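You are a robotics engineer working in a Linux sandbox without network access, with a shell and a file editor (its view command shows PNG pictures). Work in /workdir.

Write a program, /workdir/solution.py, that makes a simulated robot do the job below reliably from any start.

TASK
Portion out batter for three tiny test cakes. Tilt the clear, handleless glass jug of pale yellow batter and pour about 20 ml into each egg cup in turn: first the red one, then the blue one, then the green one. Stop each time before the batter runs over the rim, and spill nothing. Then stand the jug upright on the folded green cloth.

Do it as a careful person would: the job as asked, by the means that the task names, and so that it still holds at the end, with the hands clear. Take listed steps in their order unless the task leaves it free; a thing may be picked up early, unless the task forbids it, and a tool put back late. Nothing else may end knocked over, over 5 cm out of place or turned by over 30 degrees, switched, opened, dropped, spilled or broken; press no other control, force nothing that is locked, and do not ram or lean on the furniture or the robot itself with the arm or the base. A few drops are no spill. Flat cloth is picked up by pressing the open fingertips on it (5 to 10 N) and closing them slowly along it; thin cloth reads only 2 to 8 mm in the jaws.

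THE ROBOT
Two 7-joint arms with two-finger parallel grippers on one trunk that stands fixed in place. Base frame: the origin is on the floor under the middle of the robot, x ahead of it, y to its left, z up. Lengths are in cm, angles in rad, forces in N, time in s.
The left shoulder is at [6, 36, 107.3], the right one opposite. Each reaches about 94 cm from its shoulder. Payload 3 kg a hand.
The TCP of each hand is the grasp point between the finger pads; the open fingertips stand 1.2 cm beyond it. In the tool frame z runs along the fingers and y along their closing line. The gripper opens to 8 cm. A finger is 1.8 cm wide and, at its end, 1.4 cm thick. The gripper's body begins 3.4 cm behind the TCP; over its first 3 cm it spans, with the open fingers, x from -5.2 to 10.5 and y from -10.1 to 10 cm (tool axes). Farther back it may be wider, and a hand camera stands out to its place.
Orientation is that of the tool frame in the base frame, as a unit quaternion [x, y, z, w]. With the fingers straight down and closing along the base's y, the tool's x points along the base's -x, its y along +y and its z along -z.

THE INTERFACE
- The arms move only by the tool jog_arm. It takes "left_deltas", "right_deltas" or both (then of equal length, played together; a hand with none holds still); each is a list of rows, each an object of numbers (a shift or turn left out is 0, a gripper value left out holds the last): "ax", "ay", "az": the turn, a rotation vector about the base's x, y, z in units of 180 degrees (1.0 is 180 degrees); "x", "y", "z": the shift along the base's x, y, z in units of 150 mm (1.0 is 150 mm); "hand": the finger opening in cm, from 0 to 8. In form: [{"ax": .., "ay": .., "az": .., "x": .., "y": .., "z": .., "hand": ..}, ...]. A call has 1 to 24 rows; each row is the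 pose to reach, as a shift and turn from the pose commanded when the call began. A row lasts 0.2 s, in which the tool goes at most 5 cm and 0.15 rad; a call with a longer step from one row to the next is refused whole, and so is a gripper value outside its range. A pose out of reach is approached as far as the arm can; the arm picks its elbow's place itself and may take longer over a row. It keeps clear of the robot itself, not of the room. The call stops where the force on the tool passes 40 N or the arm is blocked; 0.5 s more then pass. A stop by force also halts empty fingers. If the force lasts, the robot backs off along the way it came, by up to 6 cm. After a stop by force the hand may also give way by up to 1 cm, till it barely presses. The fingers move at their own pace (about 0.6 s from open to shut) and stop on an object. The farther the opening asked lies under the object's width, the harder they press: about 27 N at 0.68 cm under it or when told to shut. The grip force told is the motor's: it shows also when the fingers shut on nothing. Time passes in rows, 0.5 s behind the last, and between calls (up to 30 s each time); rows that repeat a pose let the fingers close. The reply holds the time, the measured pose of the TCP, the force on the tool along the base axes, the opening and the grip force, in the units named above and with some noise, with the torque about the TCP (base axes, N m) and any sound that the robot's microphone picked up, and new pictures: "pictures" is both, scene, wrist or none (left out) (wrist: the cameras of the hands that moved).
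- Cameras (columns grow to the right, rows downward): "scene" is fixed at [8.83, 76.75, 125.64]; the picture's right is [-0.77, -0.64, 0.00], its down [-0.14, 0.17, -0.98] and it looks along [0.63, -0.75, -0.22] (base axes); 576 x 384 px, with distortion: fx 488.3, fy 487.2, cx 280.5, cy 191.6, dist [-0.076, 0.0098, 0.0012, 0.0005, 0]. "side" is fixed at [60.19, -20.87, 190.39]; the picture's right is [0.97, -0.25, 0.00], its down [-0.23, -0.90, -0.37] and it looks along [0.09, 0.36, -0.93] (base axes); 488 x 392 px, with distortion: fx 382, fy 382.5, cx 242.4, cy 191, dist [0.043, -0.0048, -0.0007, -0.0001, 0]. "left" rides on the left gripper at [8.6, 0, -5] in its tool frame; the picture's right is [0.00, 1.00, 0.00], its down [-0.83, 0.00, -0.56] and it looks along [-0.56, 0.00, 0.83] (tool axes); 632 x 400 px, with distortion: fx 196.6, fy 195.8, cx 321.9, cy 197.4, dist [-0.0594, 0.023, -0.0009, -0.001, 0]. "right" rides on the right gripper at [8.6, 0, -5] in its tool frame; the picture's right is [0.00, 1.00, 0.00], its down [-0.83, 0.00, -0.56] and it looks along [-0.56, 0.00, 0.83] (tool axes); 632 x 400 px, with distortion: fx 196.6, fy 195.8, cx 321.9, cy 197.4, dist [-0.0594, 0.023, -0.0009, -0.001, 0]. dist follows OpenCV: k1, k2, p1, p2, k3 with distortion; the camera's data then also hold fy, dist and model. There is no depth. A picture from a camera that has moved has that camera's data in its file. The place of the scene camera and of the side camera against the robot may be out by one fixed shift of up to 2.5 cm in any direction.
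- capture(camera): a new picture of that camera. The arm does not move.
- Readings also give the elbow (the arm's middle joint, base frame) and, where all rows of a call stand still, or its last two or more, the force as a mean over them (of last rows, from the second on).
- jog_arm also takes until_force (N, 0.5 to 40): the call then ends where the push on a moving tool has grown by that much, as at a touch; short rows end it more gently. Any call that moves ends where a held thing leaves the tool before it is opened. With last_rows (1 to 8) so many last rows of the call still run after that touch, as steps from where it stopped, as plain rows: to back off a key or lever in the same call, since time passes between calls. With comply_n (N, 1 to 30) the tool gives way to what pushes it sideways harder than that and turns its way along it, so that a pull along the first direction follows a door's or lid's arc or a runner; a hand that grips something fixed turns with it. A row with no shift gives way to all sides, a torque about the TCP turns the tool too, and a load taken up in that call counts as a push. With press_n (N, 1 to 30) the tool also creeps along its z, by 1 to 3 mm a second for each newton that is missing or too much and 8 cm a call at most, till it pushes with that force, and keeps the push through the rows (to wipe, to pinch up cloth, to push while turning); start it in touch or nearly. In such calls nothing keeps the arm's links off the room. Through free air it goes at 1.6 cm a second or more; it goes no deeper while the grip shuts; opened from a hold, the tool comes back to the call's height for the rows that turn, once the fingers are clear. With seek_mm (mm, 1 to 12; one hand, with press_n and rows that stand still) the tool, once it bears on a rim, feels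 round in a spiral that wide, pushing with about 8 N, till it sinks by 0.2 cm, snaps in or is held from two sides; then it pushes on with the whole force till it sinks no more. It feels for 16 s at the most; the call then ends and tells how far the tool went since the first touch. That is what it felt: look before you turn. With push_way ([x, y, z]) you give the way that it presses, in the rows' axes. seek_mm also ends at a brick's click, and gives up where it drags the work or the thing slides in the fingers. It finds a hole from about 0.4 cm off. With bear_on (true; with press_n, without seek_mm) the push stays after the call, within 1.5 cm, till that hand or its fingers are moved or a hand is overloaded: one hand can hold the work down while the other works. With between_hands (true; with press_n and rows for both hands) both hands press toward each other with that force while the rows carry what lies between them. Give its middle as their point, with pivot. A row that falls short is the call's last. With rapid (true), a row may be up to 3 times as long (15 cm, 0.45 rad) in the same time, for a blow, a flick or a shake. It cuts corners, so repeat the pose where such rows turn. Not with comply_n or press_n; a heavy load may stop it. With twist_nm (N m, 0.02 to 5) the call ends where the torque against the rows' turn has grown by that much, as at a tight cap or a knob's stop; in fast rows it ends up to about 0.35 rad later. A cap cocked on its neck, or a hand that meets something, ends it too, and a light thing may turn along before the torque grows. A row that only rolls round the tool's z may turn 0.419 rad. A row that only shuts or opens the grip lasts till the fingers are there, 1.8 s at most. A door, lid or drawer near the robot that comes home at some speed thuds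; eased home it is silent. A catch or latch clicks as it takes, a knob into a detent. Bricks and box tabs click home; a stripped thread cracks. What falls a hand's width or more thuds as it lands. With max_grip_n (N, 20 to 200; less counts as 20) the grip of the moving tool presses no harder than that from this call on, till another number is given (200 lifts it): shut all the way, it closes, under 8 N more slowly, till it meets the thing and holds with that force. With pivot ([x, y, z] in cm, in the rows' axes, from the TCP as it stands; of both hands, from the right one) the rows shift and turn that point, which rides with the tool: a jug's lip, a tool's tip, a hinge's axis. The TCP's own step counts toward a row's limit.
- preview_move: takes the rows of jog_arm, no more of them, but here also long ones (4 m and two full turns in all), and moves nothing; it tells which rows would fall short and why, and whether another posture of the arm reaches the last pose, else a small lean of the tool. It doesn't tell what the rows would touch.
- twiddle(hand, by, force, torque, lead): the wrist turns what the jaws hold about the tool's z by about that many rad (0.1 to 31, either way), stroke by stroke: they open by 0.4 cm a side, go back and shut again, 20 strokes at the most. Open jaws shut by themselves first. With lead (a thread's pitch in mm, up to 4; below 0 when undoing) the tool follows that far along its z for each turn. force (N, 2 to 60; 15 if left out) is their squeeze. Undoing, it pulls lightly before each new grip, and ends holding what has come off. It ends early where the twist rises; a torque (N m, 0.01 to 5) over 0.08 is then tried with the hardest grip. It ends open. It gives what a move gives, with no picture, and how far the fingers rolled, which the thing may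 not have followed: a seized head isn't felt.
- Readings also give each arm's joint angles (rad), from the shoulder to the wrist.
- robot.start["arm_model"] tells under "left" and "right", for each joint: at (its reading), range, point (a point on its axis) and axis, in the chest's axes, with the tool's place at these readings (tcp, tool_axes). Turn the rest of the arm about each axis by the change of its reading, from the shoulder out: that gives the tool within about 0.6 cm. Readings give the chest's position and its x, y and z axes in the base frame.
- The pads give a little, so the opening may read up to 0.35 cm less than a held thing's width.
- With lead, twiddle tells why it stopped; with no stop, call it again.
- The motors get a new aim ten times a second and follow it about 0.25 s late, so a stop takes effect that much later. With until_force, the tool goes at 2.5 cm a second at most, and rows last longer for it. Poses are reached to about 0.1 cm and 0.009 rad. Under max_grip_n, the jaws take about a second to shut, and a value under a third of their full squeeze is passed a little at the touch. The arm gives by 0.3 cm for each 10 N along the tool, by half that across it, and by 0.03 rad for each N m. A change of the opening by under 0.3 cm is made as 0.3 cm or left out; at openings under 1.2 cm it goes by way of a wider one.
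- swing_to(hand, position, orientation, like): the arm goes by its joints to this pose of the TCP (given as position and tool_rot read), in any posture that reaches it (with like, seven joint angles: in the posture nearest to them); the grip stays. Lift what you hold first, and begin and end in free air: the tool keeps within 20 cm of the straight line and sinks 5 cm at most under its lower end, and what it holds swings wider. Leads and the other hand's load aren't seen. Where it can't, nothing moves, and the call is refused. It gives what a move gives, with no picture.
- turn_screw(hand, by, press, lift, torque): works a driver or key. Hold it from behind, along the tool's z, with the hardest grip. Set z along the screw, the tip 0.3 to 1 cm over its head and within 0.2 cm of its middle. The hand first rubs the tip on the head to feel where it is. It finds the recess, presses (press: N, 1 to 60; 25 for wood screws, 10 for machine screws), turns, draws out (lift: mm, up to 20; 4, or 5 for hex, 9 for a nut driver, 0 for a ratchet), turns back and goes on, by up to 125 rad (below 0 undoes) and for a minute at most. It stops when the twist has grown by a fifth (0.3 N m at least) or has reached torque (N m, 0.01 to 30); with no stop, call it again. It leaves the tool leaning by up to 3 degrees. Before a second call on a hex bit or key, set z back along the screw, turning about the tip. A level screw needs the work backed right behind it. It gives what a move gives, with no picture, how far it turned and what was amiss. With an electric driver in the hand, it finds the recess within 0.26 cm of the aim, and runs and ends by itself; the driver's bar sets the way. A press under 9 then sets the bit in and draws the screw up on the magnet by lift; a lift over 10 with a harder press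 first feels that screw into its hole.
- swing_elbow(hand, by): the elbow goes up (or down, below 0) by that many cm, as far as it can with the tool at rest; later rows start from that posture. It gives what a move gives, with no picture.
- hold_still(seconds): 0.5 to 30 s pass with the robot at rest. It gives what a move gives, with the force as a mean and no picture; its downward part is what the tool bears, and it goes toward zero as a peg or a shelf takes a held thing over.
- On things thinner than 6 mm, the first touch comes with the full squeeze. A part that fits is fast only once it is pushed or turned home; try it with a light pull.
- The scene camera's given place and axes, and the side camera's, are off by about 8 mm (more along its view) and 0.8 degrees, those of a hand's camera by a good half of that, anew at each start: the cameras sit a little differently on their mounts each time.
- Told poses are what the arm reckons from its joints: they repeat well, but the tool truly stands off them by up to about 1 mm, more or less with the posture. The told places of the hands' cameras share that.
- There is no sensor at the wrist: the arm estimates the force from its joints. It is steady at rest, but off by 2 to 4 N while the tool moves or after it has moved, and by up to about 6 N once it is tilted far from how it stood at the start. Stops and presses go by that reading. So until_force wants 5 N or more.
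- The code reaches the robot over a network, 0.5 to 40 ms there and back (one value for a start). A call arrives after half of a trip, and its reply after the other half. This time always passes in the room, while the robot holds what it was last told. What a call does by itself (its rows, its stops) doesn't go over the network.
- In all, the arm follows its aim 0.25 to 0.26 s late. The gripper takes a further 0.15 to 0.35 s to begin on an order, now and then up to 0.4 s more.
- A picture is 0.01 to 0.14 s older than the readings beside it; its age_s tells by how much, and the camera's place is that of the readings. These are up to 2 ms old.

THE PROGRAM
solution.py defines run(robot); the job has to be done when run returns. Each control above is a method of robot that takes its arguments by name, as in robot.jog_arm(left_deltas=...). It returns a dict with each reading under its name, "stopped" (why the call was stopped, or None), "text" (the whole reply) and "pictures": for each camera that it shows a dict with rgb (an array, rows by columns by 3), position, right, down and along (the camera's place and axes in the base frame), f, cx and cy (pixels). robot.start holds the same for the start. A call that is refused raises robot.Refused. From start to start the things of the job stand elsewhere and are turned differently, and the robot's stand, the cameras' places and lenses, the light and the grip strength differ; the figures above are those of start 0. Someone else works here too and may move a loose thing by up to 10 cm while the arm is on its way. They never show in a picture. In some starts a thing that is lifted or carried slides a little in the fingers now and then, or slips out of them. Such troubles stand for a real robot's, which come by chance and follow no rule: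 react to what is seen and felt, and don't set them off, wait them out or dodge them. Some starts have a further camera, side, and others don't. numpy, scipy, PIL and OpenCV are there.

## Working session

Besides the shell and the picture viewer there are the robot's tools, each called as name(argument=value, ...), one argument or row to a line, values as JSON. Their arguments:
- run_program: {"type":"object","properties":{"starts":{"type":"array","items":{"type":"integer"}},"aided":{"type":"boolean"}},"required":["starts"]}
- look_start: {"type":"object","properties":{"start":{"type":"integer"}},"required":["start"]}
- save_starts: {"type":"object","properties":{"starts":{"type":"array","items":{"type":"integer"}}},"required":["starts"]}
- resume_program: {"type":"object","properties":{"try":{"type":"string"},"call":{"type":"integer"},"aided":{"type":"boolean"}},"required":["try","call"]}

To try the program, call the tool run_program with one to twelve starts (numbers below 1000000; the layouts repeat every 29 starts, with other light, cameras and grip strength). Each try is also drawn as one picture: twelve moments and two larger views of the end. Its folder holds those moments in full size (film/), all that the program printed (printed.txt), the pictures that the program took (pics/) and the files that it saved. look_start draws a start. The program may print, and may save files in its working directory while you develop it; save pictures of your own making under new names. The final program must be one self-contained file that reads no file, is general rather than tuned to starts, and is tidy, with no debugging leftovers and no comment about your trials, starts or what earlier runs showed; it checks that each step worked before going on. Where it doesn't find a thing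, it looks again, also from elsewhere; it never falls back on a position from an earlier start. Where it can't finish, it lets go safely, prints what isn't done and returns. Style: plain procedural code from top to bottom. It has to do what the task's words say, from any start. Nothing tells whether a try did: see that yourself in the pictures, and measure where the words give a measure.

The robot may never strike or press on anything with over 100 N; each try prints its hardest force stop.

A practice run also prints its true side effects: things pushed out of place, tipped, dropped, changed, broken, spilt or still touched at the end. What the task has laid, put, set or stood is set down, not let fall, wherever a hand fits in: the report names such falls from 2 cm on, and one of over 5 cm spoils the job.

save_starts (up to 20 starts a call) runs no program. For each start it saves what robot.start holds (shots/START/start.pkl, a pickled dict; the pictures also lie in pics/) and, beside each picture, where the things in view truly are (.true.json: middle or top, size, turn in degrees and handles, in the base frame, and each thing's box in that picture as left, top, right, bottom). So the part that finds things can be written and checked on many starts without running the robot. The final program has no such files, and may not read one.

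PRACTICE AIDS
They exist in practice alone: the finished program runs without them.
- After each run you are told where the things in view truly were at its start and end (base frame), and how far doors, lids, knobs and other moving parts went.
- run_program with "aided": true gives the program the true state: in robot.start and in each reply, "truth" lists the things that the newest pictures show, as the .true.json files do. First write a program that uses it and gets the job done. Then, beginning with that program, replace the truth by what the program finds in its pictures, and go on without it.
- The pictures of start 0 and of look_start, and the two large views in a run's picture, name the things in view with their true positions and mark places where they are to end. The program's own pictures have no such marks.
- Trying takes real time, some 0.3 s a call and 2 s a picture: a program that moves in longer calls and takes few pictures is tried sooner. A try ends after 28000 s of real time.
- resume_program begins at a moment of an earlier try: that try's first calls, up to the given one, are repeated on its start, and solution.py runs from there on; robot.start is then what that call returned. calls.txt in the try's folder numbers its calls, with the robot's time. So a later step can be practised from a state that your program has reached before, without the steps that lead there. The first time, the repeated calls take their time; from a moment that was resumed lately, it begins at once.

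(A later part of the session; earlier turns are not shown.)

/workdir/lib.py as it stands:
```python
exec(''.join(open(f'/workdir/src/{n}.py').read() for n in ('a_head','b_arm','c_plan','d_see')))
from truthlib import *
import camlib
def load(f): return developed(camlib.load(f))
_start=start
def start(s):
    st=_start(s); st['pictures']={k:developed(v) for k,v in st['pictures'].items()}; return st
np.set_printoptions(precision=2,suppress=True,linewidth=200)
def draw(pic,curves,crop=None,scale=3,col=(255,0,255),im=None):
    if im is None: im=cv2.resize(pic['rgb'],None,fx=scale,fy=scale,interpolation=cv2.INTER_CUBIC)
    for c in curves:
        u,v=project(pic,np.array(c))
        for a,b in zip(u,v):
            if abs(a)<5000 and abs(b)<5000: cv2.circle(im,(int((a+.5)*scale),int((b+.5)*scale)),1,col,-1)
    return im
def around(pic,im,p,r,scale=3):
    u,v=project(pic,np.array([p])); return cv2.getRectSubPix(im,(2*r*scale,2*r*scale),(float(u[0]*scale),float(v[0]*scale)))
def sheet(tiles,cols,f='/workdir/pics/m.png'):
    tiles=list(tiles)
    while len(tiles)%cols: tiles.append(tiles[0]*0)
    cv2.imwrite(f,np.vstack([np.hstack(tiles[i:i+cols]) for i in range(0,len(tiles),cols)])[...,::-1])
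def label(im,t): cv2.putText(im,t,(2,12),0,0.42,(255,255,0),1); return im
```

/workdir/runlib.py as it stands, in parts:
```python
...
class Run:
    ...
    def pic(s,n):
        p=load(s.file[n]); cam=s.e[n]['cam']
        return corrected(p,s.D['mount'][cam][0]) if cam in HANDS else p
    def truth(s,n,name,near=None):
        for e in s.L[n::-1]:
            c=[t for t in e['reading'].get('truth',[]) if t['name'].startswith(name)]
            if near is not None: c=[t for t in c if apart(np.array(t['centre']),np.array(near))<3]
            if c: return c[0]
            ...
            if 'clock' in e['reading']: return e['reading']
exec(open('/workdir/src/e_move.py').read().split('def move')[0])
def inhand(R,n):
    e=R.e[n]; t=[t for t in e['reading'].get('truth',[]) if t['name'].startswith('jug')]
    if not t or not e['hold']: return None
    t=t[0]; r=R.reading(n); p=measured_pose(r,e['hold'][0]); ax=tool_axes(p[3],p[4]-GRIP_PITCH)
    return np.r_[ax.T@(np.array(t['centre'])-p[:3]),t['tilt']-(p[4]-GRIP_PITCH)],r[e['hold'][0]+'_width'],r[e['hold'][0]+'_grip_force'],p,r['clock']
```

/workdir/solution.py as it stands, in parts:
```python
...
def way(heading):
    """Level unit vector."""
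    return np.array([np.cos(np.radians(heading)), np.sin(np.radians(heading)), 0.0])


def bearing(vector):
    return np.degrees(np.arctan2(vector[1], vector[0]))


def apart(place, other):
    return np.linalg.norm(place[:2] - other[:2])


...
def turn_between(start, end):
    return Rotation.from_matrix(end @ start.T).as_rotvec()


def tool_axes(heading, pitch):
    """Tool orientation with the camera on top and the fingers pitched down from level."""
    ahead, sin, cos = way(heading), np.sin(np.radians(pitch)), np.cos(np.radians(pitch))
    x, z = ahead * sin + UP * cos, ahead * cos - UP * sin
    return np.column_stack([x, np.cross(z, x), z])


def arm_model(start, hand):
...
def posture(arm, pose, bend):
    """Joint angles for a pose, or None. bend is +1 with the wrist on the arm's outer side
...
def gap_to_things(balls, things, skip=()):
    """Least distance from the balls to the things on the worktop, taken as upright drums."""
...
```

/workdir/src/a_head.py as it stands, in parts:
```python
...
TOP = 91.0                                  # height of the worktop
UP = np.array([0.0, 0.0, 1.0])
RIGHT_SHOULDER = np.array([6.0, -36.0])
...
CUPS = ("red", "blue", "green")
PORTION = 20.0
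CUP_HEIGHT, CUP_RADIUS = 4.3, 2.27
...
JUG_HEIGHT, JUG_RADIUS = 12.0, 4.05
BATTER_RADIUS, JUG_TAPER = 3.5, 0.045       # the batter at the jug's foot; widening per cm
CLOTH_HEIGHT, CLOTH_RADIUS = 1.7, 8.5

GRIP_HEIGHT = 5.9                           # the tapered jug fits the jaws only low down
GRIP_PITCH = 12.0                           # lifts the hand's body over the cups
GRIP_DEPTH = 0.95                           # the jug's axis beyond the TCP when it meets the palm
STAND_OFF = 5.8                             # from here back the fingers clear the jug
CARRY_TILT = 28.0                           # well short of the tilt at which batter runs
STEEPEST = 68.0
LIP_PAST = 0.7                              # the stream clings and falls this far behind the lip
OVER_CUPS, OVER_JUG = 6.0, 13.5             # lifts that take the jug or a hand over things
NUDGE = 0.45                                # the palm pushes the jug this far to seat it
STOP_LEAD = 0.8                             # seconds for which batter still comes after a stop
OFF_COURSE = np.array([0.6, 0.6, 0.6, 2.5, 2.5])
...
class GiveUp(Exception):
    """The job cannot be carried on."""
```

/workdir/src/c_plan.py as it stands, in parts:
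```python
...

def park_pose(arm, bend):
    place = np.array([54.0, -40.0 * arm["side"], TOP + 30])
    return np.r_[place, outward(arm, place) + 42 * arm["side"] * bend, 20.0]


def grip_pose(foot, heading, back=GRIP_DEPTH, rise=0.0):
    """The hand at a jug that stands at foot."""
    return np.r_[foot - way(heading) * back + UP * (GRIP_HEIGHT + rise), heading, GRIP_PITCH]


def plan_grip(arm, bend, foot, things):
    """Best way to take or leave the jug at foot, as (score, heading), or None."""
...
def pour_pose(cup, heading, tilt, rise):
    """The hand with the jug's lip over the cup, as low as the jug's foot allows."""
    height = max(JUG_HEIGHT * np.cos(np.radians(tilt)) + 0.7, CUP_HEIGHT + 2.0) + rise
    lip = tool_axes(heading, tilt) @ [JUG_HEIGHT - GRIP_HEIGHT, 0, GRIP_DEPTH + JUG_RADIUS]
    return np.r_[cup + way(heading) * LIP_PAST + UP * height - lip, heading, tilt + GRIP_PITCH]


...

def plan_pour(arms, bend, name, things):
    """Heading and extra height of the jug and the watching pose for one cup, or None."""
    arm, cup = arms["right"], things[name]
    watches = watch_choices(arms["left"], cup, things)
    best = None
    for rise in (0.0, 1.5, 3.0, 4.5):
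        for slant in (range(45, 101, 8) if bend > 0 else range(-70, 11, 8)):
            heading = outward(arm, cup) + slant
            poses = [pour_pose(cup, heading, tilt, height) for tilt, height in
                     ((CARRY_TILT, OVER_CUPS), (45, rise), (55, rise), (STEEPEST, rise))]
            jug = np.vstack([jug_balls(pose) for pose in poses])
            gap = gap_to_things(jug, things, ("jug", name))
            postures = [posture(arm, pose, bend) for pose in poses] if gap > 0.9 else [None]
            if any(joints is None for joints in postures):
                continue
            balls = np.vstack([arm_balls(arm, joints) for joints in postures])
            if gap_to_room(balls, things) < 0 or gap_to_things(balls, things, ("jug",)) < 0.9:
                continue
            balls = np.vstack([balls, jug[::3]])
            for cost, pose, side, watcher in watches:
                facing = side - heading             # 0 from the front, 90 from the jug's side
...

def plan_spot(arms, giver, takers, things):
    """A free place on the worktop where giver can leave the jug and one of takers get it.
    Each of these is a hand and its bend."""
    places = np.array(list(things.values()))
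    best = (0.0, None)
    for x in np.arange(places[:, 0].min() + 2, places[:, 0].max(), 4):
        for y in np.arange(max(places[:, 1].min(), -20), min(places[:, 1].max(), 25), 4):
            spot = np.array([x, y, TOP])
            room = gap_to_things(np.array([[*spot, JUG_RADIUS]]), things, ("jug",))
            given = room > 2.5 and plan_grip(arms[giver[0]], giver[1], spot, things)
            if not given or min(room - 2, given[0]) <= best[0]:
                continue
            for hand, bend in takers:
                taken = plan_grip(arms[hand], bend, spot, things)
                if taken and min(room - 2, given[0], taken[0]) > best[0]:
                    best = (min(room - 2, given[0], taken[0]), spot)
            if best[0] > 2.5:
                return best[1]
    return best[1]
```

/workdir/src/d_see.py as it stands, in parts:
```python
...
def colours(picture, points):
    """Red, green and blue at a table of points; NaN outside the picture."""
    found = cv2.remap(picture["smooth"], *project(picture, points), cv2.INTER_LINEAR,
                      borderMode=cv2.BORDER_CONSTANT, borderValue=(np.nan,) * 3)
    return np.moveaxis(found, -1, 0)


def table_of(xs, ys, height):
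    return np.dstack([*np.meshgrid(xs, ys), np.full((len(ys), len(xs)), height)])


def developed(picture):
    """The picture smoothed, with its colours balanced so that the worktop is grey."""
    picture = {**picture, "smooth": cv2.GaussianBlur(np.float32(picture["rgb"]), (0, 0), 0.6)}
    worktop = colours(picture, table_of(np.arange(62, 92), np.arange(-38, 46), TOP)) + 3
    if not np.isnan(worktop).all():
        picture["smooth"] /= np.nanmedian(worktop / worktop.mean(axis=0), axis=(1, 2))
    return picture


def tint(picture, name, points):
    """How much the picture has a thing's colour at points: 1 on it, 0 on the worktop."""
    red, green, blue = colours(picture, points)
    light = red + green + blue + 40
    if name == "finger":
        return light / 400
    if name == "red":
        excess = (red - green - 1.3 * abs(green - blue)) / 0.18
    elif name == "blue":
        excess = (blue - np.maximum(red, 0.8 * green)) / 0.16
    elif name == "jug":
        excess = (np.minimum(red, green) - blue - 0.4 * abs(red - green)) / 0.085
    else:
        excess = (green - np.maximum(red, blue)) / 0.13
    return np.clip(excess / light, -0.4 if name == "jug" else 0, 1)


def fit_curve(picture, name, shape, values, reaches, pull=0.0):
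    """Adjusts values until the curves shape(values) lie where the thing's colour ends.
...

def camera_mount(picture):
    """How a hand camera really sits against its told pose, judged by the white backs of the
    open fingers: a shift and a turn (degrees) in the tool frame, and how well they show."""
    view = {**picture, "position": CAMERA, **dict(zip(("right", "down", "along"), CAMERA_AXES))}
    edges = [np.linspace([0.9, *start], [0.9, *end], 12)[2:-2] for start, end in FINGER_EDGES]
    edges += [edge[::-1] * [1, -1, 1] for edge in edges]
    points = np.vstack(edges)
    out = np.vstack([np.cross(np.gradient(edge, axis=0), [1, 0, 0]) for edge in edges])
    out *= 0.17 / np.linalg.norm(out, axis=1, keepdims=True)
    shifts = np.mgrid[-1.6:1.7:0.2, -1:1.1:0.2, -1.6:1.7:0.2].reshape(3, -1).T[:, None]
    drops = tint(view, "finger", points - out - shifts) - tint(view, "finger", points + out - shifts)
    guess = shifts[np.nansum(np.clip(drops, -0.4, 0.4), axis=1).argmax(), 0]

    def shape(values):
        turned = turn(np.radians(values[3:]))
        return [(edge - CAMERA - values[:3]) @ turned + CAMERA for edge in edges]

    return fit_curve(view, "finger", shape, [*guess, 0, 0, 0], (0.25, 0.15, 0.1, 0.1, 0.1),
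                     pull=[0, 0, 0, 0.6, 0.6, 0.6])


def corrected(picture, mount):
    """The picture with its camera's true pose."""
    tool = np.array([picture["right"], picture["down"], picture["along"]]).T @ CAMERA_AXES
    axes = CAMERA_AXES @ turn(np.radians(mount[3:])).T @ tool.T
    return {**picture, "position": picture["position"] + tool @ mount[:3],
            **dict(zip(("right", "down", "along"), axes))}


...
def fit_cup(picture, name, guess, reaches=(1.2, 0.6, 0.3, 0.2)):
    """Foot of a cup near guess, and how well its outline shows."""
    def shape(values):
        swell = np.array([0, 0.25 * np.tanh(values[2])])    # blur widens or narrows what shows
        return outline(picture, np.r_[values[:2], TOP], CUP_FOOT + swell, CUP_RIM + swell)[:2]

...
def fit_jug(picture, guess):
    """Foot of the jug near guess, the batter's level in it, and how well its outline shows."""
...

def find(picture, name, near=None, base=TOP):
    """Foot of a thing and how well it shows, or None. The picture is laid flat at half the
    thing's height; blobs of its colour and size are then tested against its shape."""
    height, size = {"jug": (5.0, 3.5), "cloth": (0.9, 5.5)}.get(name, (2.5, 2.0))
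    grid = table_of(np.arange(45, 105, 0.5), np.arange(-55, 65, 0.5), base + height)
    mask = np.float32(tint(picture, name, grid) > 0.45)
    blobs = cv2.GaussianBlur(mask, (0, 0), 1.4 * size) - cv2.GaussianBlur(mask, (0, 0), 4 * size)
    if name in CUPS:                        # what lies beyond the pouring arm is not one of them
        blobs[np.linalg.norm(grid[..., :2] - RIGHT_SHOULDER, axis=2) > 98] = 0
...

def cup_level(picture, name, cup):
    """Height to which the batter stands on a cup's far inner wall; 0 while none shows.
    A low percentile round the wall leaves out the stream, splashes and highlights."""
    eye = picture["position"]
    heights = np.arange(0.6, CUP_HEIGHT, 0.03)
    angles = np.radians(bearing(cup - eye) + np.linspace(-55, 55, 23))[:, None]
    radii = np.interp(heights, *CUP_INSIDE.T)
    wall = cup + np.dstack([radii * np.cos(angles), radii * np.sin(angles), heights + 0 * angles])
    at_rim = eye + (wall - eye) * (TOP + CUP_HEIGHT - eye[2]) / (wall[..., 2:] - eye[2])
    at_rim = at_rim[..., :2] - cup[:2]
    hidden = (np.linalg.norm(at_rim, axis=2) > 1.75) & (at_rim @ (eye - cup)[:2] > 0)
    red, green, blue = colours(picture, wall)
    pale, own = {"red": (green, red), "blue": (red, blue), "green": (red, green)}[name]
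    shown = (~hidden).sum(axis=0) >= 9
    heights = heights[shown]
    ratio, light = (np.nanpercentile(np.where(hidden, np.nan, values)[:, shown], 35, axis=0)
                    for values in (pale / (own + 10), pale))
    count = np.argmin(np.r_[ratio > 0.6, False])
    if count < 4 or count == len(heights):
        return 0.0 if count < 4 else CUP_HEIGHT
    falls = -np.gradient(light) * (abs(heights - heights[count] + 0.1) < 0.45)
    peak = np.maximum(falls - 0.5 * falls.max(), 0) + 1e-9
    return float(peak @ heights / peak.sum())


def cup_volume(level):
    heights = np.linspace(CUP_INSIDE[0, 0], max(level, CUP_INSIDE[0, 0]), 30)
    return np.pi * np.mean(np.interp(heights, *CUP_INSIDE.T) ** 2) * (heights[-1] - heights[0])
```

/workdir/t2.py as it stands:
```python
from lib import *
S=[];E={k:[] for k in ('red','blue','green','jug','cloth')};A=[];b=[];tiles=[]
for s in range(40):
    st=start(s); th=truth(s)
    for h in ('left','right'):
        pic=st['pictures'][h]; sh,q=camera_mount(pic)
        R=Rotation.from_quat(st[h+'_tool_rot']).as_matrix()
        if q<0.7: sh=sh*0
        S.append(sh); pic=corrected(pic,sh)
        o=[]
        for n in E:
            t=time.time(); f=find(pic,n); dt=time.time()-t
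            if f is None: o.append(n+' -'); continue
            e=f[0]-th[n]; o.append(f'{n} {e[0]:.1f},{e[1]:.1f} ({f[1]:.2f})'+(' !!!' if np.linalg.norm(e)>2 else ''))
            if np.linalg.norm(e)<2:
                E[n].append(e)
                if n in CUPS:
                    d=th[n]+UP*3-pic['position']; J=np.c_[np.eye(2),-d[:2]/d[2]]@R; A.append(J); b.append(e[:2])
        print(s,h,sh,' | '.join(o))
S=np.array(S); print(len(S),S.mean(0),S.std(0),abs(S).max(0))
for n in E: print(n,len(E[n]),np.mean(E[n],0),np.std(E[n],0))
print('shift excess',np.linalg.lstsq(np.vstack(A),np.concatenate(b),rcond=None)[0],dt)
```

```bash
cd /workdir; cp -r src src_v1; python3 - <<'E'
import re
def sub(f,a,b):
    s=open(f).read(); assert s.count(a)==1,(f,a,s.count(a)); open(f,'w').write(s.replace(a,b))
A='src/a_head.py'
sub(A,'CLOTH_HEIGHT, CLOTH_RADIUS = 1.7, 8.5','CLOTH_HEIGHT, CLOTH_SIDE, CLOTH_RADIUS = 1.7, 13.5, 8.5')
sub(A,'STEEPEST = 68.0','STEEPEST = 76.0')
sub(A,'OVER_CUPS, OVER_JUG = 6.0, 13.5             # lifts that take the jug or a hand over things',
      'OVER_CUPS, OVER_JUG = 10.0, 13.5            # lifts that take the jug or a hand over things\nPOURER = ("right", 1)                       # the hand and bend that reach every cup')
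C='src/c_plan.py'
sub(C,'''def park_pose(arm, bend):
    place = np.array([54.0, -40.0 * arm["side"], TOP + 30])
''','''def perch(arm, bend, aside=40.0):
    """A pose high in front of the worktop, aside from the robot's middle."""
    place = np.array([54.0, -aside * arm["side"], TOP + 30])
''')
sub(C,'+ 0.7, CUP_HEIGHT + 2.0) + rise','+ 1.0, CUP_HEIGHT + 3.0) + rise')
sub(C,'def plan_pour(arms, bend, name, things):','def plan_pour(arms, name, things):')
sub(C,'for slant in (range(45, 101, 8) if bend > 0 else range(-70, 11, 8)):','for slant in range(29, 102, 6):')
sub(C,'((CARRY_TILT, OVER_CUPS), (45, rise), (55, rise), (STEEPEST, rise))]','((CARRY_TILT, 6), (40, rise), (50, rise), (60, rise), (STEEPEST, rise))]')
sub(C,'postures = [posture(arm, pose, bend) for pose in poses] if','postures = [posture(arm, pose, POURER[1]) for pose in poses] if')
s=open(C).read()
s=s[:s.index('def plan_spot')]+'''def plan_spot(arms, giver, takers, things):
    """A free place on the worktop where giver can leave the jug and one of takers get it,
    or None. Each of these is a hand and its bend."""
    places = np.array(list(things.values()))
    low, high = places.min(axis=0), places.max(axis=0)
    spots = table_of(np.arange(low[0] + 5, max(high[0], low[0] + 16), 3),
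                     np.arange(max(low[1], -22), 28, 3), TOP).reshape(-1, 3)
    best = (0.0, None)
    for spot in sorted(spots, key=lambda spot: apart(spot, places.mean(axis=0))):
        room = gap_to_things(np.array([[*spot, JUG_RADIUS]]), things, ("jug",)) - 2.5
        given = room > best[0] and plan_grip(arms[giver[0]], giver[1], spot, things)
        if given and given[0] > best[0]:
            taken = [plan_grip(arms[hand], bend, spot, things) or (0,) for hand, bend in takers]
            score = min(room, given[0], max(taken)[0])
            if score > best[0]:
                best = (score, spot)
        if best[0] > 2.2:
            break
    return best[1]


'''
open(C,'w').write(s)
D='src/d_see.py'
s=open(D).read()
a=s.index('def developed'); b=s.index('def tint')
s=s[:a]+'''def developed(picture, balance):
    return {**picture, "smooth": cv2.GaussianBlur(np.float32(picture["rgb"] / balance), (0, 0), 0.6)}


def colour_cast(picture):
    """The balance under which the worktop is grey."""
    grid = table_of(np.arange(62, 92), np.arange(-38, 46), TOP)
    worktop = colours(developed(picture, 1.0), grid) + 3
    return np.nanmedian(worktop / worktop.mean(axis=0), axis=(1, 2))


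'''+s[b:]
open(D,'w').write(s)
sub(D,'''        return light / 400
''','''        return light / 400
    if name == "surface":
        return (red + green - 1.4 * blue) / 200
''')
sub(D,'''- 0.4 * abs(red - green)) / 0.085
''','''- 0.4 * abs(red - green)) / 0.085
        light = np.minimum(light, 420)      # glare pales the batter
''')
sub(D,'''def camera_mount(picture):''','''def best_shift(picture, name, points, out, shifts):
    """The shift that best lays points where the thing's colour ends in the directions out."""
    moved = points + shifts[:, None]
    drops = tint(picture, name, moved - out) - tint(picture, name, moved + out)
    return shifts[np.nansum(np.clip(drops, -0.4, 0.4), axis=1).argmax()]


def camera_mount(picture):''')
sub(D,'''.reshape(3, -1).T[:, None]
    drops = tint(view, "finger", points - out - shifts) - tint(view, "finger", points + out - shifts)
    guess = shifts[np.nansum(np.clip(drops, -0.4, 0.4), axis=1).argmax(), 0]
''','''.reshape(3, -1).T
    guess = -best_shift(view, "finger", points, out, shifts)
''')
s=open(D).read()
a=s.index('def find('); b=s.index('def cup_level')
s=s[:a]+'''def fit_surface(picture, pose, level):
    """Where the batter's surface crosses the axis of the held jug, from the TCP in the jug's
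    axes (up, right, ahead), and how well the surface's edge shows."""
    tilt = pose[4] - GRIP_PITCH
    axes, angles = tool_axes(pose[3], tilt), np.radians(np.arange(0, 360, 6))
    spokes = np.c_[np.cos(angles) * np.tan(np.radians(tilt)), -np.sin(angles), np.cos(angles)]
    radii = BATTER_RADIUS + JUG_TAPER * (level + BATTER_RADIUS * spokes[:, :1])
    edge = pose[:3] + (radii * spokes) @ axes.T
    shifts = np.mgrid[-5.5:1.5:0.2, -0.2:0.3:0.2, -0.6:2:0.15].reshape(3, -1).T
    shifts += [level - GRIP_HEIGHT, 0, GRIP_DEPTH]
    guess = best_shift(picture, "surface", edge, 0.13 * spokes @ axes.T, shifts @ axes.T) @ axes
    return fit_curve(picture, "surface", lambda centre: [edge + axes @ centre], guess,
                     (0.25, 0.15, 0.1))


def fit_cloth(green, guess):
    """Middle of the square round the green points near guess, and how well its size agrees."""
    place, sides = guess[:2], (0, 0)
    for reach in (14, 11, 10):
        points = np.float32(green[np.linalg.norm(green - place, axis=1) < reach])
        if len(points) > 100:
            place, sides, _ = cv2.minAreaRect(points)
    return np.r_[place, TOP], 1 - abs(np.array(sides) - CLOTH_SIDE).max() / 8


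def find(picture, name, near=None):
    """Foot of a thing and how well it shows, or None. The picture is laid flat at half the
    thing's height; blobs of its colour and size are then tested against its shape."""
    base = TOP if near is None else near[2]
    height, size = {"jug": (5.0, 3.5), "cloth": (0.9, 5.5)}.get(name, (2.5, 2.0))
    grid = table_of(np.arange(45, 105, 0.5), np.arange(-55, 65, 0.5), base + height)
    mask = np.float32(tint(picture, name, grid) > 0.45)
    blobs = cv2.GaussianBlur(mask, (0, 0), 1.4 * size) - cv2.GaussianBlur(mask, (0, 0), 4 * size)
    if near is not None:
        blobs[np.linalg.norm(grid[..., :2] - near[:2], axis=2) > 14] = 0
    if name in CUPS or name == "jug" and near is None:     # what is out of reach is clutter
        blobs[np.linalg.norm(grid[..., :2] - RIGHT_SHOULDER, axis=2) > 99] = 0
    guesses = [] if near is None else [near]
    while blobs.max() > 0.2 and len(guesses) < 3:
        guesses.append(np.r_[grid.reshape(-1, 3)[blobs.argmax(), :2], base])
        blobs[np.linalg.norm(grid[..., :2] - guesses[-1][:2], axis=2) < 2.5 * size] = 0
    best = None
    for guess in guesses:
        if name == "cloth":
            solid = cv2.morphologyEx(mask, cv2.MORPH_OPEN, np.ones((3, 3))) > 0
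            place, share = fit_cloth(grid[solid][:, :2], guess)
        elif name == "jug":
            place, level, share = fit_jug(picture, guess)
            share *= 2.2 < level < 10
        else:
            place, share = fit_cup(picture, name, guess)
        away = np.linalg.norm(grid[..., :2] - place[:2], axis=2)
        share *= 1 - mask[abs(away - 2.6 * size) < 0.4 * size].mean()
        if share > 0.52 and (best is None or share > best[1]):
            best = place, share
    return best


'''+s[b:]
open(D,'w').write(s)
sub(D,'''    pale, own = {"red": (green, red), "blue": (red, blue), "green": (red, green)}[name]
''','''    pale, own, least = {"red": (green, red, 0.58), "blue": (red, blue, 0.9),
                        "green": (red, green, 0.84)}[name]
''')
sub(D,'ratio > 0.6, False','ratio > least, False')
sub(D,'abs(heights - heights[count] + 0.1) < 0.45','abs(heights - heights[count]) < 0.45')
E
cat > src/e_move.py <<'E'
# ---------------------------------------------------------------- moving and looking
# rig holds the robot and all that is known: the last reading, the commanded poses, where
# the things are, which hand holds the jug and how far the jug has slid in it.

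def measured_pose(reading, hand):
    axes = Rotation.from_quat(reading[hand + "_tool_rot"]).as_matrix()
    heading = bearing(axes[:, 1]) + 90
    pitch = np.degrees(np.arctan2(-axes[2, 2], axes[2, 0]))
    return np.r_[reading[hand + "_position"], (heading + 180) % 360 - 180, pitch]


def holds(rig, hand):
    return rig["hold"] is not None and rig["hold"][0] == hand


def other_hand(hand):
    return HANDS[1 - HANDS.index(hand)]


def move(rig, hand, poses, stride=3.5, swing=7.0, **options):
    """Takes a hand through poses in rows of at most stride cm and swing degrees.
    Returns whether it got there; if not, it stays where it was stopped."""
    steps, last = [], rig["pose"][hand]
    for pose in poses:
        length = max(np.linalg.norm((pose - last)[:3]) / stride,
                     np.linalg.norm((pose - last)[3:]) / swing)
        steps += list(np.linspace(last, pose, int(np.ceil(length)) + 1)[1:])
        last = pose
    for first in range(0, len(steps), 24):
        origin = rig["pose"][hand]
        rows = [dict(zip(("x", "y", "z", "ax", "ay", "az"), np.r_[
            (step - origin)[:3] / 15,
            turn_between(tool_axes(*origin[3:]), tool_axes(*step[3:])) / np.pi].tolist()))
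            for step in steps[first:first + 24]]
        reading = rig["reading"] = rig["robot"].jog_arm(**{hand + "_deltas": rows}, **options)
        reached = measured_pose(reading, hand)
        cut_short = reading["stopped"] or "out of reach" in reading["text"]
        rig["pose"][hand] = reached if cut_short else steps[first + len(rows) - 1]
        if holds(rig, hand) and not in_jaws(reading[hand + "_width"]):
            rig["hold"] = None
            raise Setback("the jug slipped out of the fingers")
        if cut_short or np.any(abs(reached - rig["pose"][hand]) > OFF_COURSE):
            return False
    return True


def go(rig, hand, poses, **options):
    if not move(rig, hand, poses, **options):
        raise Setback(f"the {hand} arm did not get to its pose")


def in_jaws(width):
    return 6.5 < width < 7.99


def travel(rig, hand, pose):
    """Up, across and down, over whatever stands on the worktop."""
    carrying = holds(rig, hand)
    ends = np.array([rig["pose"][hand], pose])
    ends[:, 2] = np.maximum(ends[:, 2], TOP + GRIP_HEIGHT + (OVER_CUPS if carrying else OVER_JUG))
    go(rig, hand, [*ends, pose], **({"stride": 2.2, "swing": 4.0} if carrying else {}))


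def park(rig, hand, bend=None):
    """Takes a hand out of the way. There an empty one swings into the posture of that bend."""
    arm, old = rig["arms"][hand], rig["bend"].get(hand)
    if old:
        travel(rig, hand, perch(arm, old))
    bend = bend or old or 1
    pose = perch(arm, bend)
    joints = posture(arm, pose, bend)
    if holds(rig, hand) or old and abs(joints - rig["reading"][hand + "_joint angles"]).max() < 0.5:
        return
    rig["reading"] = rig["robot"].swing_to(
        hand=hand, position=pose[:3].tolist(), like=joints.tolist(),
        orientation=Rotation.from_matrix(tool_axes(*pose[3:])).as_quat().tolist())
    if (np.any(abs(measured_pose(rig["reading"], hand) - pose) > OFF_COURSE)
            or rig["reading"][hand + "_joint angles"][4] * bend < 0):
        raise GiveUp(f"the {hand} arm did not swing round")
    rig["pose"][hand], rig["bend"][hand] = pose, bend


def set_jaws(rig, hand, opening):
    rig["reading"] = rig["robot"].jog_arm(**{hand + "_deltas": [{"hand": opening}] * 5})
    return rig["reading"][hand + "_width"]


def snap(rig, hand, calibrate=False):
    """A picture from a hand's camera. Until the open fingers have shown clearly in one,
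    it may also serve to find how the camera sits."""
    picture, camera = rig["robot"].capture(camera=hand)["pictures"][hand], rig["camera"][hand]
    picture = developed(picture, camera["balance"])
    if calibrate and camera["share"] < 0.9 and hand in rig["bend"] and not holds(rig, hand):
        mount, share = camera_mount(picture)
        if share > camera["share"]:
            camera.update(mount=mount, share=share)
    return corrected(picture, camera["mount"])


def look(rig, hand, name=None):
    """Looks for each thing near its last place, and notes the one asked for and those that
    have been moved or show better than before. Returns the picture, or None if the thing
    asked for is not in it."""
    picture, things, seen = snap(rig, hand, calibrate=True), rig["things"], name is None
    for other, last in things.items():
        found = not (other == "jug" and rig["hold"]) and find(picture, other, last)
        if found:
            distance = np.linalg.norm(found[0] - picture["position"])
            if other == name or found[1] > 0.8 and (
                    distance < rig["seen from"][other] or apart(found[0], last) > 1 + distance / 30):
                things[other], rig["seen from"][other] = found[0], distance
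                seen |= other == name
    return picture if seen else None


def unmoved(things, before, slack=1.5):
    return all(apart(things[name], before[name]) < slack for name in things)


def search(rig, names):
    """Finds things anywhere on the worktop: from where the empty hands stand and, failing
    that, from other viewpoints with the arms out of the way."""
    best = {}
    for aside in (None, 40, 22, 4):
        for hand in HANDS if aside == 40 else ():
            park(rig, hand, None if holds(rig, hand) else 1)
        for hand in [hand for hand in HANDS if not holds(rig, hand)]:
            if aside:
                travel(rig, hand, perch(rig["arms"][hand], 1, aside))
            picture = snap(rig, hand, calibrate=True)
            for name in names:
                found = find(picture, name)
                if found:
                    merit = found[1] - np.linalg.norm(found[0] - picture["position"]) / 150
                    if name not in best or merit > best[name][0]:
                        best[name] = merit, found[0]
            if aside:
                park(rig, hand)
        if len(best) == len(names):
            for name in names:
                rig["things"][name], rig["seen from"][name] = best[name][1], 60.0
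            return
    raise GiveUp("these cannot be found: " + ", ".join(set(names) - set(best)))


E
cat > src/f_job.py <<'E'
# ---------------------------------------------------------------- taking and leaving the jug

def take_jug(rig, hand, bend):
    """One attempt to pick the jug up. It ends early if the jug turns out to stand elsewhere."""
    things = rig["things"]
    park(rig, other_hand(hand))
    if rig["bend"].get(hand) != bend:
        park(rig, hand, bend)
    for _ in range(4):
        plan = plan_grip(rig["arms"][hand], bend, things["jug"], things)
        if plan is None:
            return
        heading, before = plan[1], dict(things)
        for back, rise in ((STAND_OFF + 4, OVER_JUG), (STAND_OFF, 0.0)):
            travel(rig, hand, grip_pose(things["jug"], heading, back, rise))
            picture = look(rig, hand, "jug")
            if picture is None:
                park(rig, hand)
                return search(rig, ["jug"])
            if not unmoved(things, before):
                break
        else:
            rig["level"] = fit_jug(picture, things["jug"])[1]
            return close_in(rig, hand, bend, heading)


def close_in(rig, hand, bend, heading):
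    """Slides the jaws round the jug until the palm nudges it, grips it and starts to lift."""
    foot = rig["things"]["jug"]
    home = grip_pose(foot, heading, GRIP_DEPTH - NUDGE)
    away = grip_pose(foot, heading, STAND_OFF)
    go(rig, hand, [away], stride=1.0)
    if (move(rig, hand, [grip_pose(foot, heading, GRIP_DEPTH + 0.8)], stride=0.8)
            and move(rig, hand, [home], stride=0.25) and in_jaws(set_jaws(rig, hand, 0))):
        centre, share = fit_surface(snap(rig, hand), home, rig["level"])
        if share > 0.4 and centre[2] < GRIP_DEPTH + 0.5:
            rig.update({"hold": (hand, bend), "level": centre[0] + GRIP_HEIGHT, "firm": True,
                        "slide": np.array([0, 0, centre[2] - GRIP_DEPTH]), "next tilt": None})
            return go(rig, hand, [home + [0, 0, 1, 0, 0]], stride=0.5)
    set_jaws(rig, hand, 8)
    go(rig, hand, [away], stride=1.0)


def seated(rig, pose):
    """The pose that puts the jug, as it now sits in the fingers, where pose means it to be."""
    return pose - np.r_[tool_axes(pose[3], pose[4] - GRIP_PITCH) @ rig["slide"], 0, 0]


def check_hold(rig):
    """Notes how far the jug has slid in the fingers, and whether it is still fit to pour."""
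    hand = rig["hold"][0]
    centre, share = fit_surface(snap(rig, hand), rig["pose"][hand], rig["level"])
    slide = (centre - [rig["level"] - GRIP_HEIGHT, 0, GRIP_DEPTH]) * [1, 0, 1]
    if np.linalg.norm(slide - rig["slide"]) > 0.35:
        rig["slide"], rig["next tilt"] = slide, None
    rig["firm"] = share > 0.4 and rig["slide"][0] > -1.5 and rig["slide"][2] < 0.7


def leave_jug(rig, foot, heading):
    """Lowers the jug until it rests at foot, lets go and backs off. If it meets something
    early or nothing at all, it is lifted again."""
    hand = rig["hold"][0]
    rest = seated(rig, grip_pose(foot, heading))
    go(rig, hand, [rest + [0, 0, 6, 0, 0]], stride=1.5)
    touch = np.inf
    for stride in (0.5, 0.2, 0.2, 0.2, 0.2):    # a true touch comes twice at the same height
        if move(rig, hand, [rest - [0, 0, 0.9, 0, 0]], stride=stride, until_force=7):
            break
        touch, earlier = rig["pose"][hand][2], touch
        if abs(touch - earlier) < 0.25:
            if touch > rest[2] + 0.9:
                break
            set_jaws(rig, hand, 8)
            rig["hold"], rig["things"]["jug"], rig["seen from"]["jug"] = None, foot, 60.0
            back = np.r_[way(heading) * STAND_OFF, 0, 0]
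            return go(rig, hand, [rig["pose"][hand] - back], stride=0.8)
    go(rig, hand, [rest + [0, 0, OVER_CUPS, 0, 0]], stride=1.5)


def hover(rig, foot, heading, name=None):
    """Carries the jug over foot; then the free hand looks at what lies under it.
    Returns whether the thing asked for was seen."""
    hand = rig["hold"][0]
    other = other_hand(hand)
    park(rig, other, 1)
    travel(rig, hand, seated(rig, grip_pose(foot, heading, rise=OVER_CUPS)))
    arm = rig["arms"][other]
    travel(rig, other, perch(arm, 1, min(45 - arm["side"] * foot[1], 40)))
    check_hold(rig)
    return look(rig, other, name) is not None


def pass_jug(rig, takers):
    """One step toward having the jug freshly held by one of takers, which are (hand, bend)."""
    arms, things = rig["arms"], rig["things"]
    if rig["hold"] is None:
        for choices in (takers, [(hand, bend) for hand in HANDS for bend in (-1, 1)]):
            plans = {hold: plan_grip(arms[hold[0]], hold[1], things["jug"], things)
                     for hold in choices}
            if any(plans.values()):
                return take_jug(rig, *max(filter(plans.get, plans), key=plans.get))
        raise GiveUp("neither hand can get at the jug")
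    hand, bend = rig["hold"]
    spot = plan_spot(arms, rig["hold"], takers, things)
    if spot is None:
        raise GiveUp("there is no free place to set the jug down")
    heading, before = plan_grip(arms[hand], bend, spot, things)[1], dict(things)
    hover(rig, spot, heading)
    if unmoved(things, before):
        leave_jug(rig, spot, heading)


# ---------------------------------------------------------------- pouring

def pour(rig, name, plan):
    """Tips the jug a little further whenever the batter comes too slowly, and tips it back
    just before the cup has its portion, or at once if the cup or the jug shifts."""
    cup, width = rig["things"][name], rig["reading"]["right_width"]

    def at(tilt):
        return seated(rig, pour_pose(cup, plan["heading"], tilt, plan["rise"]))

    def shifted():
        return abs(rig["reading"]["right_width"] - width) > 0.025

    onset = np.degrees(np.arctan2(JUG_HEIGHT + 0.5 - rig["level"], 3.7))
    tilt = rig["next tilt"] or onset - 5
    limit = min(onset + 14, STEEPEST)
    go(rig, "right", [at(angle) for angle in np.linspace(CARRY_TILT, tilt - 5, 6)],
       stride=1.5, swing=2.5)
    if not shifted():
        go(rig, "right", [at(tilt)], swing=0.7)
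    now, tipped, times, volumes = 0.0, -9.0, [], []
    while tilt < limit and not shifted():
        picture = snap(rig, "left")
        place, share = fit_cup(picture, name, cup, (0.3, 0.2))
        times.append(now)
        volumes.append(cup_volume(cup_level(picture, name, cup)))
        rate = max(volumes[-1] - np.interp(now - 1.3, times, volumes), 0) / 1.3
        if (share < 0.3 or apart(place, cup) > 0.6
                or volumes[-1] + min(rate, 4) * STOP_LEAD > PORTION - 0.5):
            break
        if volumes[-1] == 0 or rate < 0.7 and now - tipped > 1.9:
            tilt += 0.3
            go(rig, "right", [at(tilt)])
            now = tipped = now + 0.85
        else:
            time.sleep(0.25)
            now += 0.3
    go(rig, "right", [at(tilt - 7)], swing=3.5)
    rig["next tilt"] = tilt - 1.5 if volumes and volumes[-1] > 0 and not shifted() else None
    rig["reading"] = rig["robot"].hold_still(seconds=1.5)
    go(rig, "right", [at(angle) for angle in np.linspace(tilt - 10, CARRY_TILT, 5)],
       stride=1.5, swing=3.0)
    if tilt >= limit:
        raise GiveUp(f"no more batter arrives in the {name} cup")


def fill_cup(rig, name):
    """One step toward the cup's portion. Returns whether the cup has it."""
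    things = rig["things"]
    if rig["hold"] != POURER or not rig["firm"]:
        return pass_jug(rig, [POURER])
    plan, before = plan_pour(rig["arms"], name, things), dict(things)
    if plan is None:
        raise GiveUp(f"the {name} cup is out of reach")
    park(rig, "left", 1)
    travel(rig, "right", seated(rig, pour_pose(things[name], plan["heading"], CARRY_TILT, OVER_CUPS)))
    travel(rig, "left", plan["watch"])
    for _ in range(5):
        picture = look(rig, "left", name)
        if picture is None:
            park(rig, "left")
            return search(rig, [name])
        volume = cup_volume(cup_level(picture, name, things[name]))
        gained, rig["poured"][name] = volume - rig["poured"][name], volume
        rig["level"] -= gained / (np.pi * (BATTER_RADIUS + JUG_TAPER * rig["level"]) ** 2)
        if volume > PORTION - 3:
            print(f"The {name} cup holds about {volume:.0f} ml.")
            return True
        check_hold(rig)
        if not rig["firm"] or not unmoved(things, before):
            return False
        pour(rig, name, plan)
    raise GiveUp(f"the {name} cup does not fill")


# ---------------------------------------------------------------- the job

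def stand_on_cloth(rig):
    """One step toward the jug's place on the cloth. Returns whether it stands there."""
    arms, things = rig["arms"], rig["things"]
    foot = things["cloth"] + UP * CLOTH_HEIGHT
    if rig["hold"] is None and apart(things["jug"], foot) < 2.5:
        return True
    plans = {(hand, bend): plan_grip(arms[hand], bend, foot, things)
             for hand in HANDS for bend in (-1, 1)}
    takers = [hold for hold in plans if plans[hold]]
    if not takers:
        raise GiveUp("the cloth is out of reach")
    if rig["hold"] not in takers:
        return pass_jug(rig, takers)
    hand, heading = rig["hold"][0], plans[rig["hold"]][1]
    if not hover(rig, foot, heading, "cloth"):
        return search(rig, ["cloth"])
    if apart(things["cloth"], foot) < 3:
        foot = things["cloth"] + UP * CLOTH_HEIGHT
        leave_jug(rig, foot, heading)
    if rig["hold"] is None:
        travel(rig, hand, grip_pose(foot, heading, STAND_OFF + 4, OVER_JUG))
        if look(rig, hand, "jug") is None:
            search(rig, ["jug"])
    return False


def recover(rig):
    """After a setback: the hands go up and away, and everything is looked for afresh."""
    for hand in ("left", "right"):
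        pose = rig["pose"].get(hand)
        if holds(rig, hand):
            upright = min(pose[4], GRIP_PITCH + CARRY_TILT)
            go(rig, hand, [np.r_[pose[:3] + 3 * UP, pose[3], upright]], stride=1.5, swing=3.0)
        elif pose is not None:
            set_jaws(rig, hand, 8)
            move(rig, hand, [pose + np.r_[UP - 4 * way(pose[3]), 0, 0]], stride=1.0)
        park(rig, hand)
    search(rig, [name for name in rig["things"] if name != "jug" or rig["hold"] is None])


def persist(rig, step, *details):
    """Repeats a step until it reports its goal reached."""
    setbacks = 0
    for _ in range(25):
        try:
            if step(rig, *details):
                return
        except Setback as setback:
            setbacks += 1
            if setbacks > 3:
                raise
            print(f"Trying again, because {setback}.")
            recover(rig)
    raise GiveUp("repeated attempts came to nothing")


def clear_away(rig):
    """Stands a jug that is still held back on the worktop and takes the hands away."""
    for _ in range(3):
        if rig["hold"]:
            pass_jug(rig, [rig["hold"]])
    for hand in HANDS:
        park(rig, hand)


def run(robot):
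    rig = {"robot": robot, "reading": robot.start, "pose": {}, "bend": {},
           "arms": {hand: arm_model(robot.start, hand) for hand in HANDS},
           "camera": {hand: {"balance": colour_cast(robot.start["pictures"][hand]),
                             "mount": np.zeros(6), "share": 0.6} for hand in HANDS},
           "things": {}, "seen from": {}, "poured": dict.fromkeys(CUPS, 0.0),
           "hold": None, "slide": None, "firm": False, "level": None, "next tilt": None}
    left_to_do = [f"filling the {name} cup" for name in CUPS] + ["standing the jug on the cloth"]
    try:
        search(rig, [*CUPS, "jug", "cloth"])
        for name in CUPS:
            persist(rig, fill_cup, name)
            left_to_do.pop(0)
        persist(rig, stand_on_cloth)
        print("The jug stands on the cloth.")
    except (GiveUp, robot.Refused) as trouble:
        print(f"Stopped, because {trouble}. Not done: {', '.join(left_to_do)}.")
    try:
        clear_away(rig)
    except (GiveUp, robot.Refused) as trouble:
        print(f"The hands could not be cleared, because {trouble}.")
E
cat >> src/a_head.py <<'E'
class Setback(GiveUp):
    """A step went wrong but may be tried again."""


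E
tail -12 src/a_head.py
cat > src/z_dev.py <<'E'


# ======== development logging only
import json, pickle, traceback
np.set_printoptions(precision=2, suppress=True, linewidth=250)
class Spy:
    def __init__(s, robot):
        s.r = robot; s.start = robot.start; s.Refused = robot.Refused; s.n = 0; s.last = robot.start; s.truth = {}; s.log = []; s.rig = None; s.prev = robot.start
        s.note(robot.start, 'start', {})
    def note(s, r, kind, kw):
        if 'clock' in r: s.prev = s.last; s.last = r
        s.log.append(dict(n=s.n, kind=kind, reading={k: v for k, v in r.items() if k not in ('pictures', 'arm_model')},
                          cam=kw.get('camera'), **{k: s.rig and (dict(s.rig[k]) if isinstance(s.rig[k], dict) else s.rig[k]) for k in ('hold', 'things', 'pose', 'level', 'slide')}))
        for t in r.get('truth', []):
            name = t['name']
            if not name.startswith(('jug', 'egg', 'folded')): continue
            c = np.array(t['centre']); key = name[:3]
            if key == 'egg':
                old = [k for k in s.truth if k.startswith('egg')]
                near = sorted(old, key=lambda k: np.linalg.norm(s.truth[k] - c))
                key = near[0] if near and (len(old) == 3 or np.linalg.norm(s.truth[near[0]] - c) < 4) else f'egg{len(old)}'
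            hold = s.rig and s.rig['hold']
            if key == 'jug' and hold:
                p = measured_pose(s.last, hold[0]); ax = tool_axes(p[3], p[4] - GRIP_PITCH)
                rel = np.r_[ax.T @ (c - p[:3]), t['tilt'] - abs(p[4] - GRIP_PITCH)]
                s.rel = rel
                if 'rel' not in s.truth or np.any(abs(rel - s.truth['rel']) > [.2, .2, .2, 1.6]):
                    print(f'  T[{s.n}] in hand', rel, 'w', s.last[hold[0] + '_width'], 'yaw', round((t['yaw'] - p[3]) % 36)); s.truth['rel'] = rel
                s.truth.pop('jug', None)
            elif key not in s.truth or np.linalg.norm(c - s.truth[key]) > 0.25:
                jump = key in s.truth and np.linalg.norm(c - s.truth[key]) > 1.5
                print(f'  T[{s.n}] {key}', c, t['yaw'], t['tilt'], 't', s.last['clock'], *(['MOVED from', s.truth[key], 'hands before/after', [[round(float(np.linalg.norm(s.truth[key] - q[h + '_position']))) for h in HANDS] for q in (s.prev, s.last)]] if jump else [])); s.truth[key] = c
                if key == 'jug': s.truth.pop('rel', None)
    def __getattr__(s, kind):
        def call(**kw):
            r = getattr(s.r, kind)(**kw); s.n += 1; s.note(r, kind, kw)
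            if r.get('stopped') and 'until_force' not in kw: print(f'  [{s.n}] STOP', r['stopped'][:110], [r[h + '_wrist_force'] for h in HANDS], [r[h + '_position'] for h in HANDS])
            for l in r.get('text', '').splitlines():
                if 'sound' in l or 'out of reach' in l: print(f'  [{s.n}] TEXT', l)
            return r
        return call
def spy_on(name, show):
    inner = globals()[name]
    def outer(*a, **k):
        if isinstance(a[0], dict) and 'robot' in a[0]: SPY.rig = a[0]
        out = inner(*a, **k)
        print(f'[{SPY.n}] t={SPY.last["clock"]}', name, show(a, out))
        return out
    globals()[name] = outer
def err(p):
    c = [v for k, v in SPY.truth.items() if k != 'rel']
    return (p[:2] - min(c, key=lambda v: apart(v, p))[:2]) if c else ''
spy_on('search', lambda a, o: {k: v[:2].round(1).tolist() for k, v in a[0]['things'].items()})
spy_on('look', lambda a, o: f"{a[1:]} {o is not None} " + (f"{a[0]['things'][a[2]][:2]} err {err(a[0]['things'][a[2]])}" if a[2:] and a[2] else ''))
spy_on('camera_mount', lambda a, o: f'{o[0]} {o[1]:.2f}')
spy_on('fit_surface', lambda a, o: f"{o[0]} {o[1]:.2f} level {a[2]:.2f} slide {o[0] - [a[2] - GRIP_HEIGHT, 0, GRIP_DEPTH]} true {getattr(SPY, 'rel', np.zeros(4))[:3] - [0.1, 0, GRIP_DEPTH] if SPY.rig['hold'] else ''}")
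spy_on('take_jug', lambda a, o: f"{a[1:]} {a[0]['hold']} {a[0]['pose'][a[1]]} w {a[0]['reading'][a[1] + '_width']} f {a[0]['reading'][a[1] + '_grip_force']}")
spy_on('leave_jug', lambda a, o: f"{a[1]} {a[2]:.0f} {a[0]['hold']}")
spy_on('plan_pour', lambda a, o: f"{a[1]} " + (f"c{o['cost']:.0f} h{o['heading']:.0f} r{o['rise']} {o['watch']}" if o else 'None'))
spy_on('pour', lambda a, o: (a[1], a[0]['next tilt']))
spy_on('cup_level', lambda a, o: f"{a[1]} {o:.2f} {cup_volume(o):.1f} ml  tilt {SPY.rig['pose']['right'][4] - GRIP_PITCH:.1f} {measured_pose(SPY.last, 'right')[4] - GRIP_PITCH:.1f}")
plain_run = run
def run(robot):
    global SPY
    SPY = Spy(robot)
    try:
        plain_run(SPY)
    except Exception:
        print(traceback.format_exc())
    print('end', SPY.n, SPY.last['clock'])
    pickle.dump(dict(log=SPY.log, camera=SPY.rig['camera']), open('log.pkl', 'wb'))
E
cat > src/z_dry.py <<'E'
# no batter is poured: the jug is only tipped part of the way
DONE = set()
def pour(rig, name, plan):
    at = lambda tilt: seated(rig, pour_pose(rig['things'][name], plan['heading'], tilt, plan['rise']))
    tilt = np.degrees(np.arctan2(JUG_HEIGHT + 0.5 - rig["level"], 3.7)) - 8
    go(rig, "right", [at(a) for a in np.linspace(CARRY_TILT, tilt, 6)], stride=1.5, swing=2.5)
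    go(rig, "right", [at(a) for a in np.linspace(tilt, CARRY_TILT, 6)], stride=1.5, swing=3.0)
    DONE.add(name); rig['poured'][name] = cup_volume(3.0)
def cup_level(picture, name, cup): return 3.0 if name in DONE else 0.0
E
cat > build.sh <<'E'
#!/bin/bash
cd /workdir; cat src/[a-f]_*.py > solution.py
[ -n "$1" ] && cat src/z_dev.py >> solution.py
[ "$1" = dry ] && cat src/z_dry.py >> solution.py
python3 -c "import ast;ast.parse(open('solution.py').read())"; wc -l solution.py
E
sed -i "s/def load(f): return developed(camlib.load(f))/def dev(p,b=None): return developed(p,colour_cast(p) if b is None else b)\ndef load(f,b=None): return dev(camlib.load(f),b)/; s/{k:developed(v) for/{k:dev(v) for/" lib.py
python3 - <<'E'
s=open('/workdir/runlib.py').read()
s=s.replace("""        p=load(s.file[n]); cam=s.e[n]['cam']
        return corrected(p,s.D['mount'][cam][0]) if cam in HANDS else p""","""        cam=s.e[n]['cam']
        if 'mount' in s.D: return corrected(load(s.file[n]),s.D['mount'][cam][0])
        return corrected(load(s.file[n],s.D['camera'][cam]['balance']),s.D['camera'][cam]['mount'])""")
s=s.replace(".split('def move')[0]",".split('def holds')[0]")
open('/workdir/runlib.py','w').write(s)
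E
./build.sh dry; python3 - <<'E'
exec(open('runlib.py').read())
T=[]
for r,ns in (('008_start3',[272,275,290]),('008_start4',[222,224])):
    R=Run(r)
    for n in ns:
        p=R.pic(n); h=R.e[n]['hold'][0]; pose=measured_pose(R.reading(n),h); L={'3':3.95,'4':5.7}[r[-1]]
        t0=time.time(); c,sh=fit_surface(p,pose,L); print(r,n,c-[L-GRIP_HEIGHT,0,GRIP_DEPTH],sh,inhand(R,n)[0]-[0.1,0,.95,0],time.time()-t0)
for r,ns in (('008_start0',[6,8,13,15]),('008_start1',[6,8]),('008_start3',[6,8]),('008_start4',[6,8,10,12,212,214])):
    R=Run(r)
    for n in ns:
        p=R.pic(n); t=np.array(R.truth(n,'jug')['centre']); f=find(p,'jug',R.e[n]['things']['jug']); print(r,n,f and ((f[0]-t)[:2],f[1].round(2), fit_jug(p,f[0])[1].round(2)))
E
python3 t2.py | tail -12
```

```text
                ((5.47, -0.65), (5.44, 0.9)), ((5.44, 0.9), (4.95, 0.9)),
                ((4.95, 0.9), (4.97, -0.65)))


class GiveUp(Exception):
    """The job cannot be carried on."""


class Setback(GiveUp):
    """A step went wrong but may be tried again."""


1059 solution.py
008_start3 272 [-0.45 -0.07  1.05] 0.7166666666666667 [-1.16 -0.05  0.88  2.91] 0.031157970428466797
008_start3 275 [-0.44 -0.05  1.03] 0.7666666666666667 [-1.11 -0.05  0.87  3.14] 0.014858722686767578
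008_start3 290 [-0.38 -0.03  1.03] 0.9333333333333333 [-1.16 -0.04  0.89  2.88] 0.019997835159301758
008_start4 222 [-3.51 -0.02 -0.04] 0.8166666666666667 [-3.84 -0.   -0.09  1.75] 0.01488041877746582
008_start4 224 [-3.5   0.01 -0.04] 0.7833333333333333 [-3.87  0.   -0.11  1.95] 0.0202481746673584
008_start0 6 (array([ 0.63, -0.03]), np.float64(0.81), np.float64(6.36))
008_start0 8 (array([ 0.13, -0.03]), np.float64(0.72), np.float64(7.3))
008_start0 13 (array([ 0.61, -0.05]), np.float64(0.81), np.float64(6.47))
008_start0 15 (array([ 0.08, -0.03]), np.float64(0.76), np.float64(7.32))
008_start1 6 (array([-0.07,  0.18]), np.float64(0.98), np.float64(7.34))
008_start1 8 (array([0.02, 0.01]), np.float64(0.84), np.float64(7.24))
008_start3 6 (array([0.05, 0.06]), np.float64(0.94), np.float64(5.48))
008_start3 8 (array([ 0.19, -0.13]), np.float64(0.81), np.float64(5.3))
008_start4 6 (array([-0.06, -0.14]), np.float64(0.95), np.float64(6.99))
008_start4 8 (array([-0.02,  0.05]), np.float64(0.84), np.float64(6.89))
008_start4 10 (array([-0.11,  0.09]), np.float64(0.95), np.float64(6.96))
008_start4 12 (array([-0.04,  0.11]), np.float64(0.83), np.float64(6.9))
008_start4 212 (array([-0.17, -0.09]), np.float64(0.93), np.float64(6.4))
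008_start4 214 (array([-0.03, -0.01]), np.float64(0.83), np.float64(6.44))
37 right [-0.  0.  0. -0.  0.  0.] red -0.1,-0.1 (1.00) | blue 0.2,0.0 (0.96) | green 0.1,-0.0 (0.96) | jug -0.0,0.1 (0.97) | cloth -0.4,-0.1 (0.86)
38 left [-0.31  0.31 -0.37  0.29  0.53  0.69] red -0.2,-0.2 (1.00) | blue -0.4,-0.4 (0.90) | green -0.2,-0.4 (0.86) | jug 1.2,-1.4 (1.00) | cloth -0.1,-0.5 (0.93)
38 right [-0. -0.  0.  0. -0.  0.] red -0.1,0.0 (1.00) | blue -0.1,-0.0 (1.00) | green -0.0,-0.1 (0.98) | jug -0.2,0.1 (0.98) | cloth -0.4,-0.4 (0.88)
39 left [-0.23  0.05  0.09  0.5  -0.14  0.45] red -0.3,-0.4 (0.97) | blue -0.2,-0.7 (0.86) | green -0.3,-0.6 (0.85) | jug -0.2,-0.4 (0.94) | cloth -0.1,-0.5 (0.95)
39 right [-0. -0.  0.  0. -0.  0.] red 0.4,-0.0 (0.98) | blue 0.5,-0.0 (1.00) | green - | jug 0.4,-0.3 (0.94) | cloth 1.3,-2.1 (0.56) !!!
80 [-0.03  0.06  0.04  0.05 -0.16  0.18] [0.41 0.24 0.45 0.31 0.49 0.36] [0.92 0.59 1.42 0.85 3.24 1.23]
red 80 [-0.14 -0.2   0.  ] [0.3  0.29 0.  ]
blue 79 [-0.05 -0.3   0.  ] [0.35 0.39 0.  ]
green 70 [-0.13 -0.22  0.  ] [0.28 0.34 0.  ]
jug 78 [-0.05 -0.2   0.  ] [0.36 0.36 0.  ]
cloth 70 [-0.09 -0.33  0.  ] [0.4  0.53 0.  ]
shift excess [ 0.24 -0.16 -0.19] 0.00431370735168457
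```

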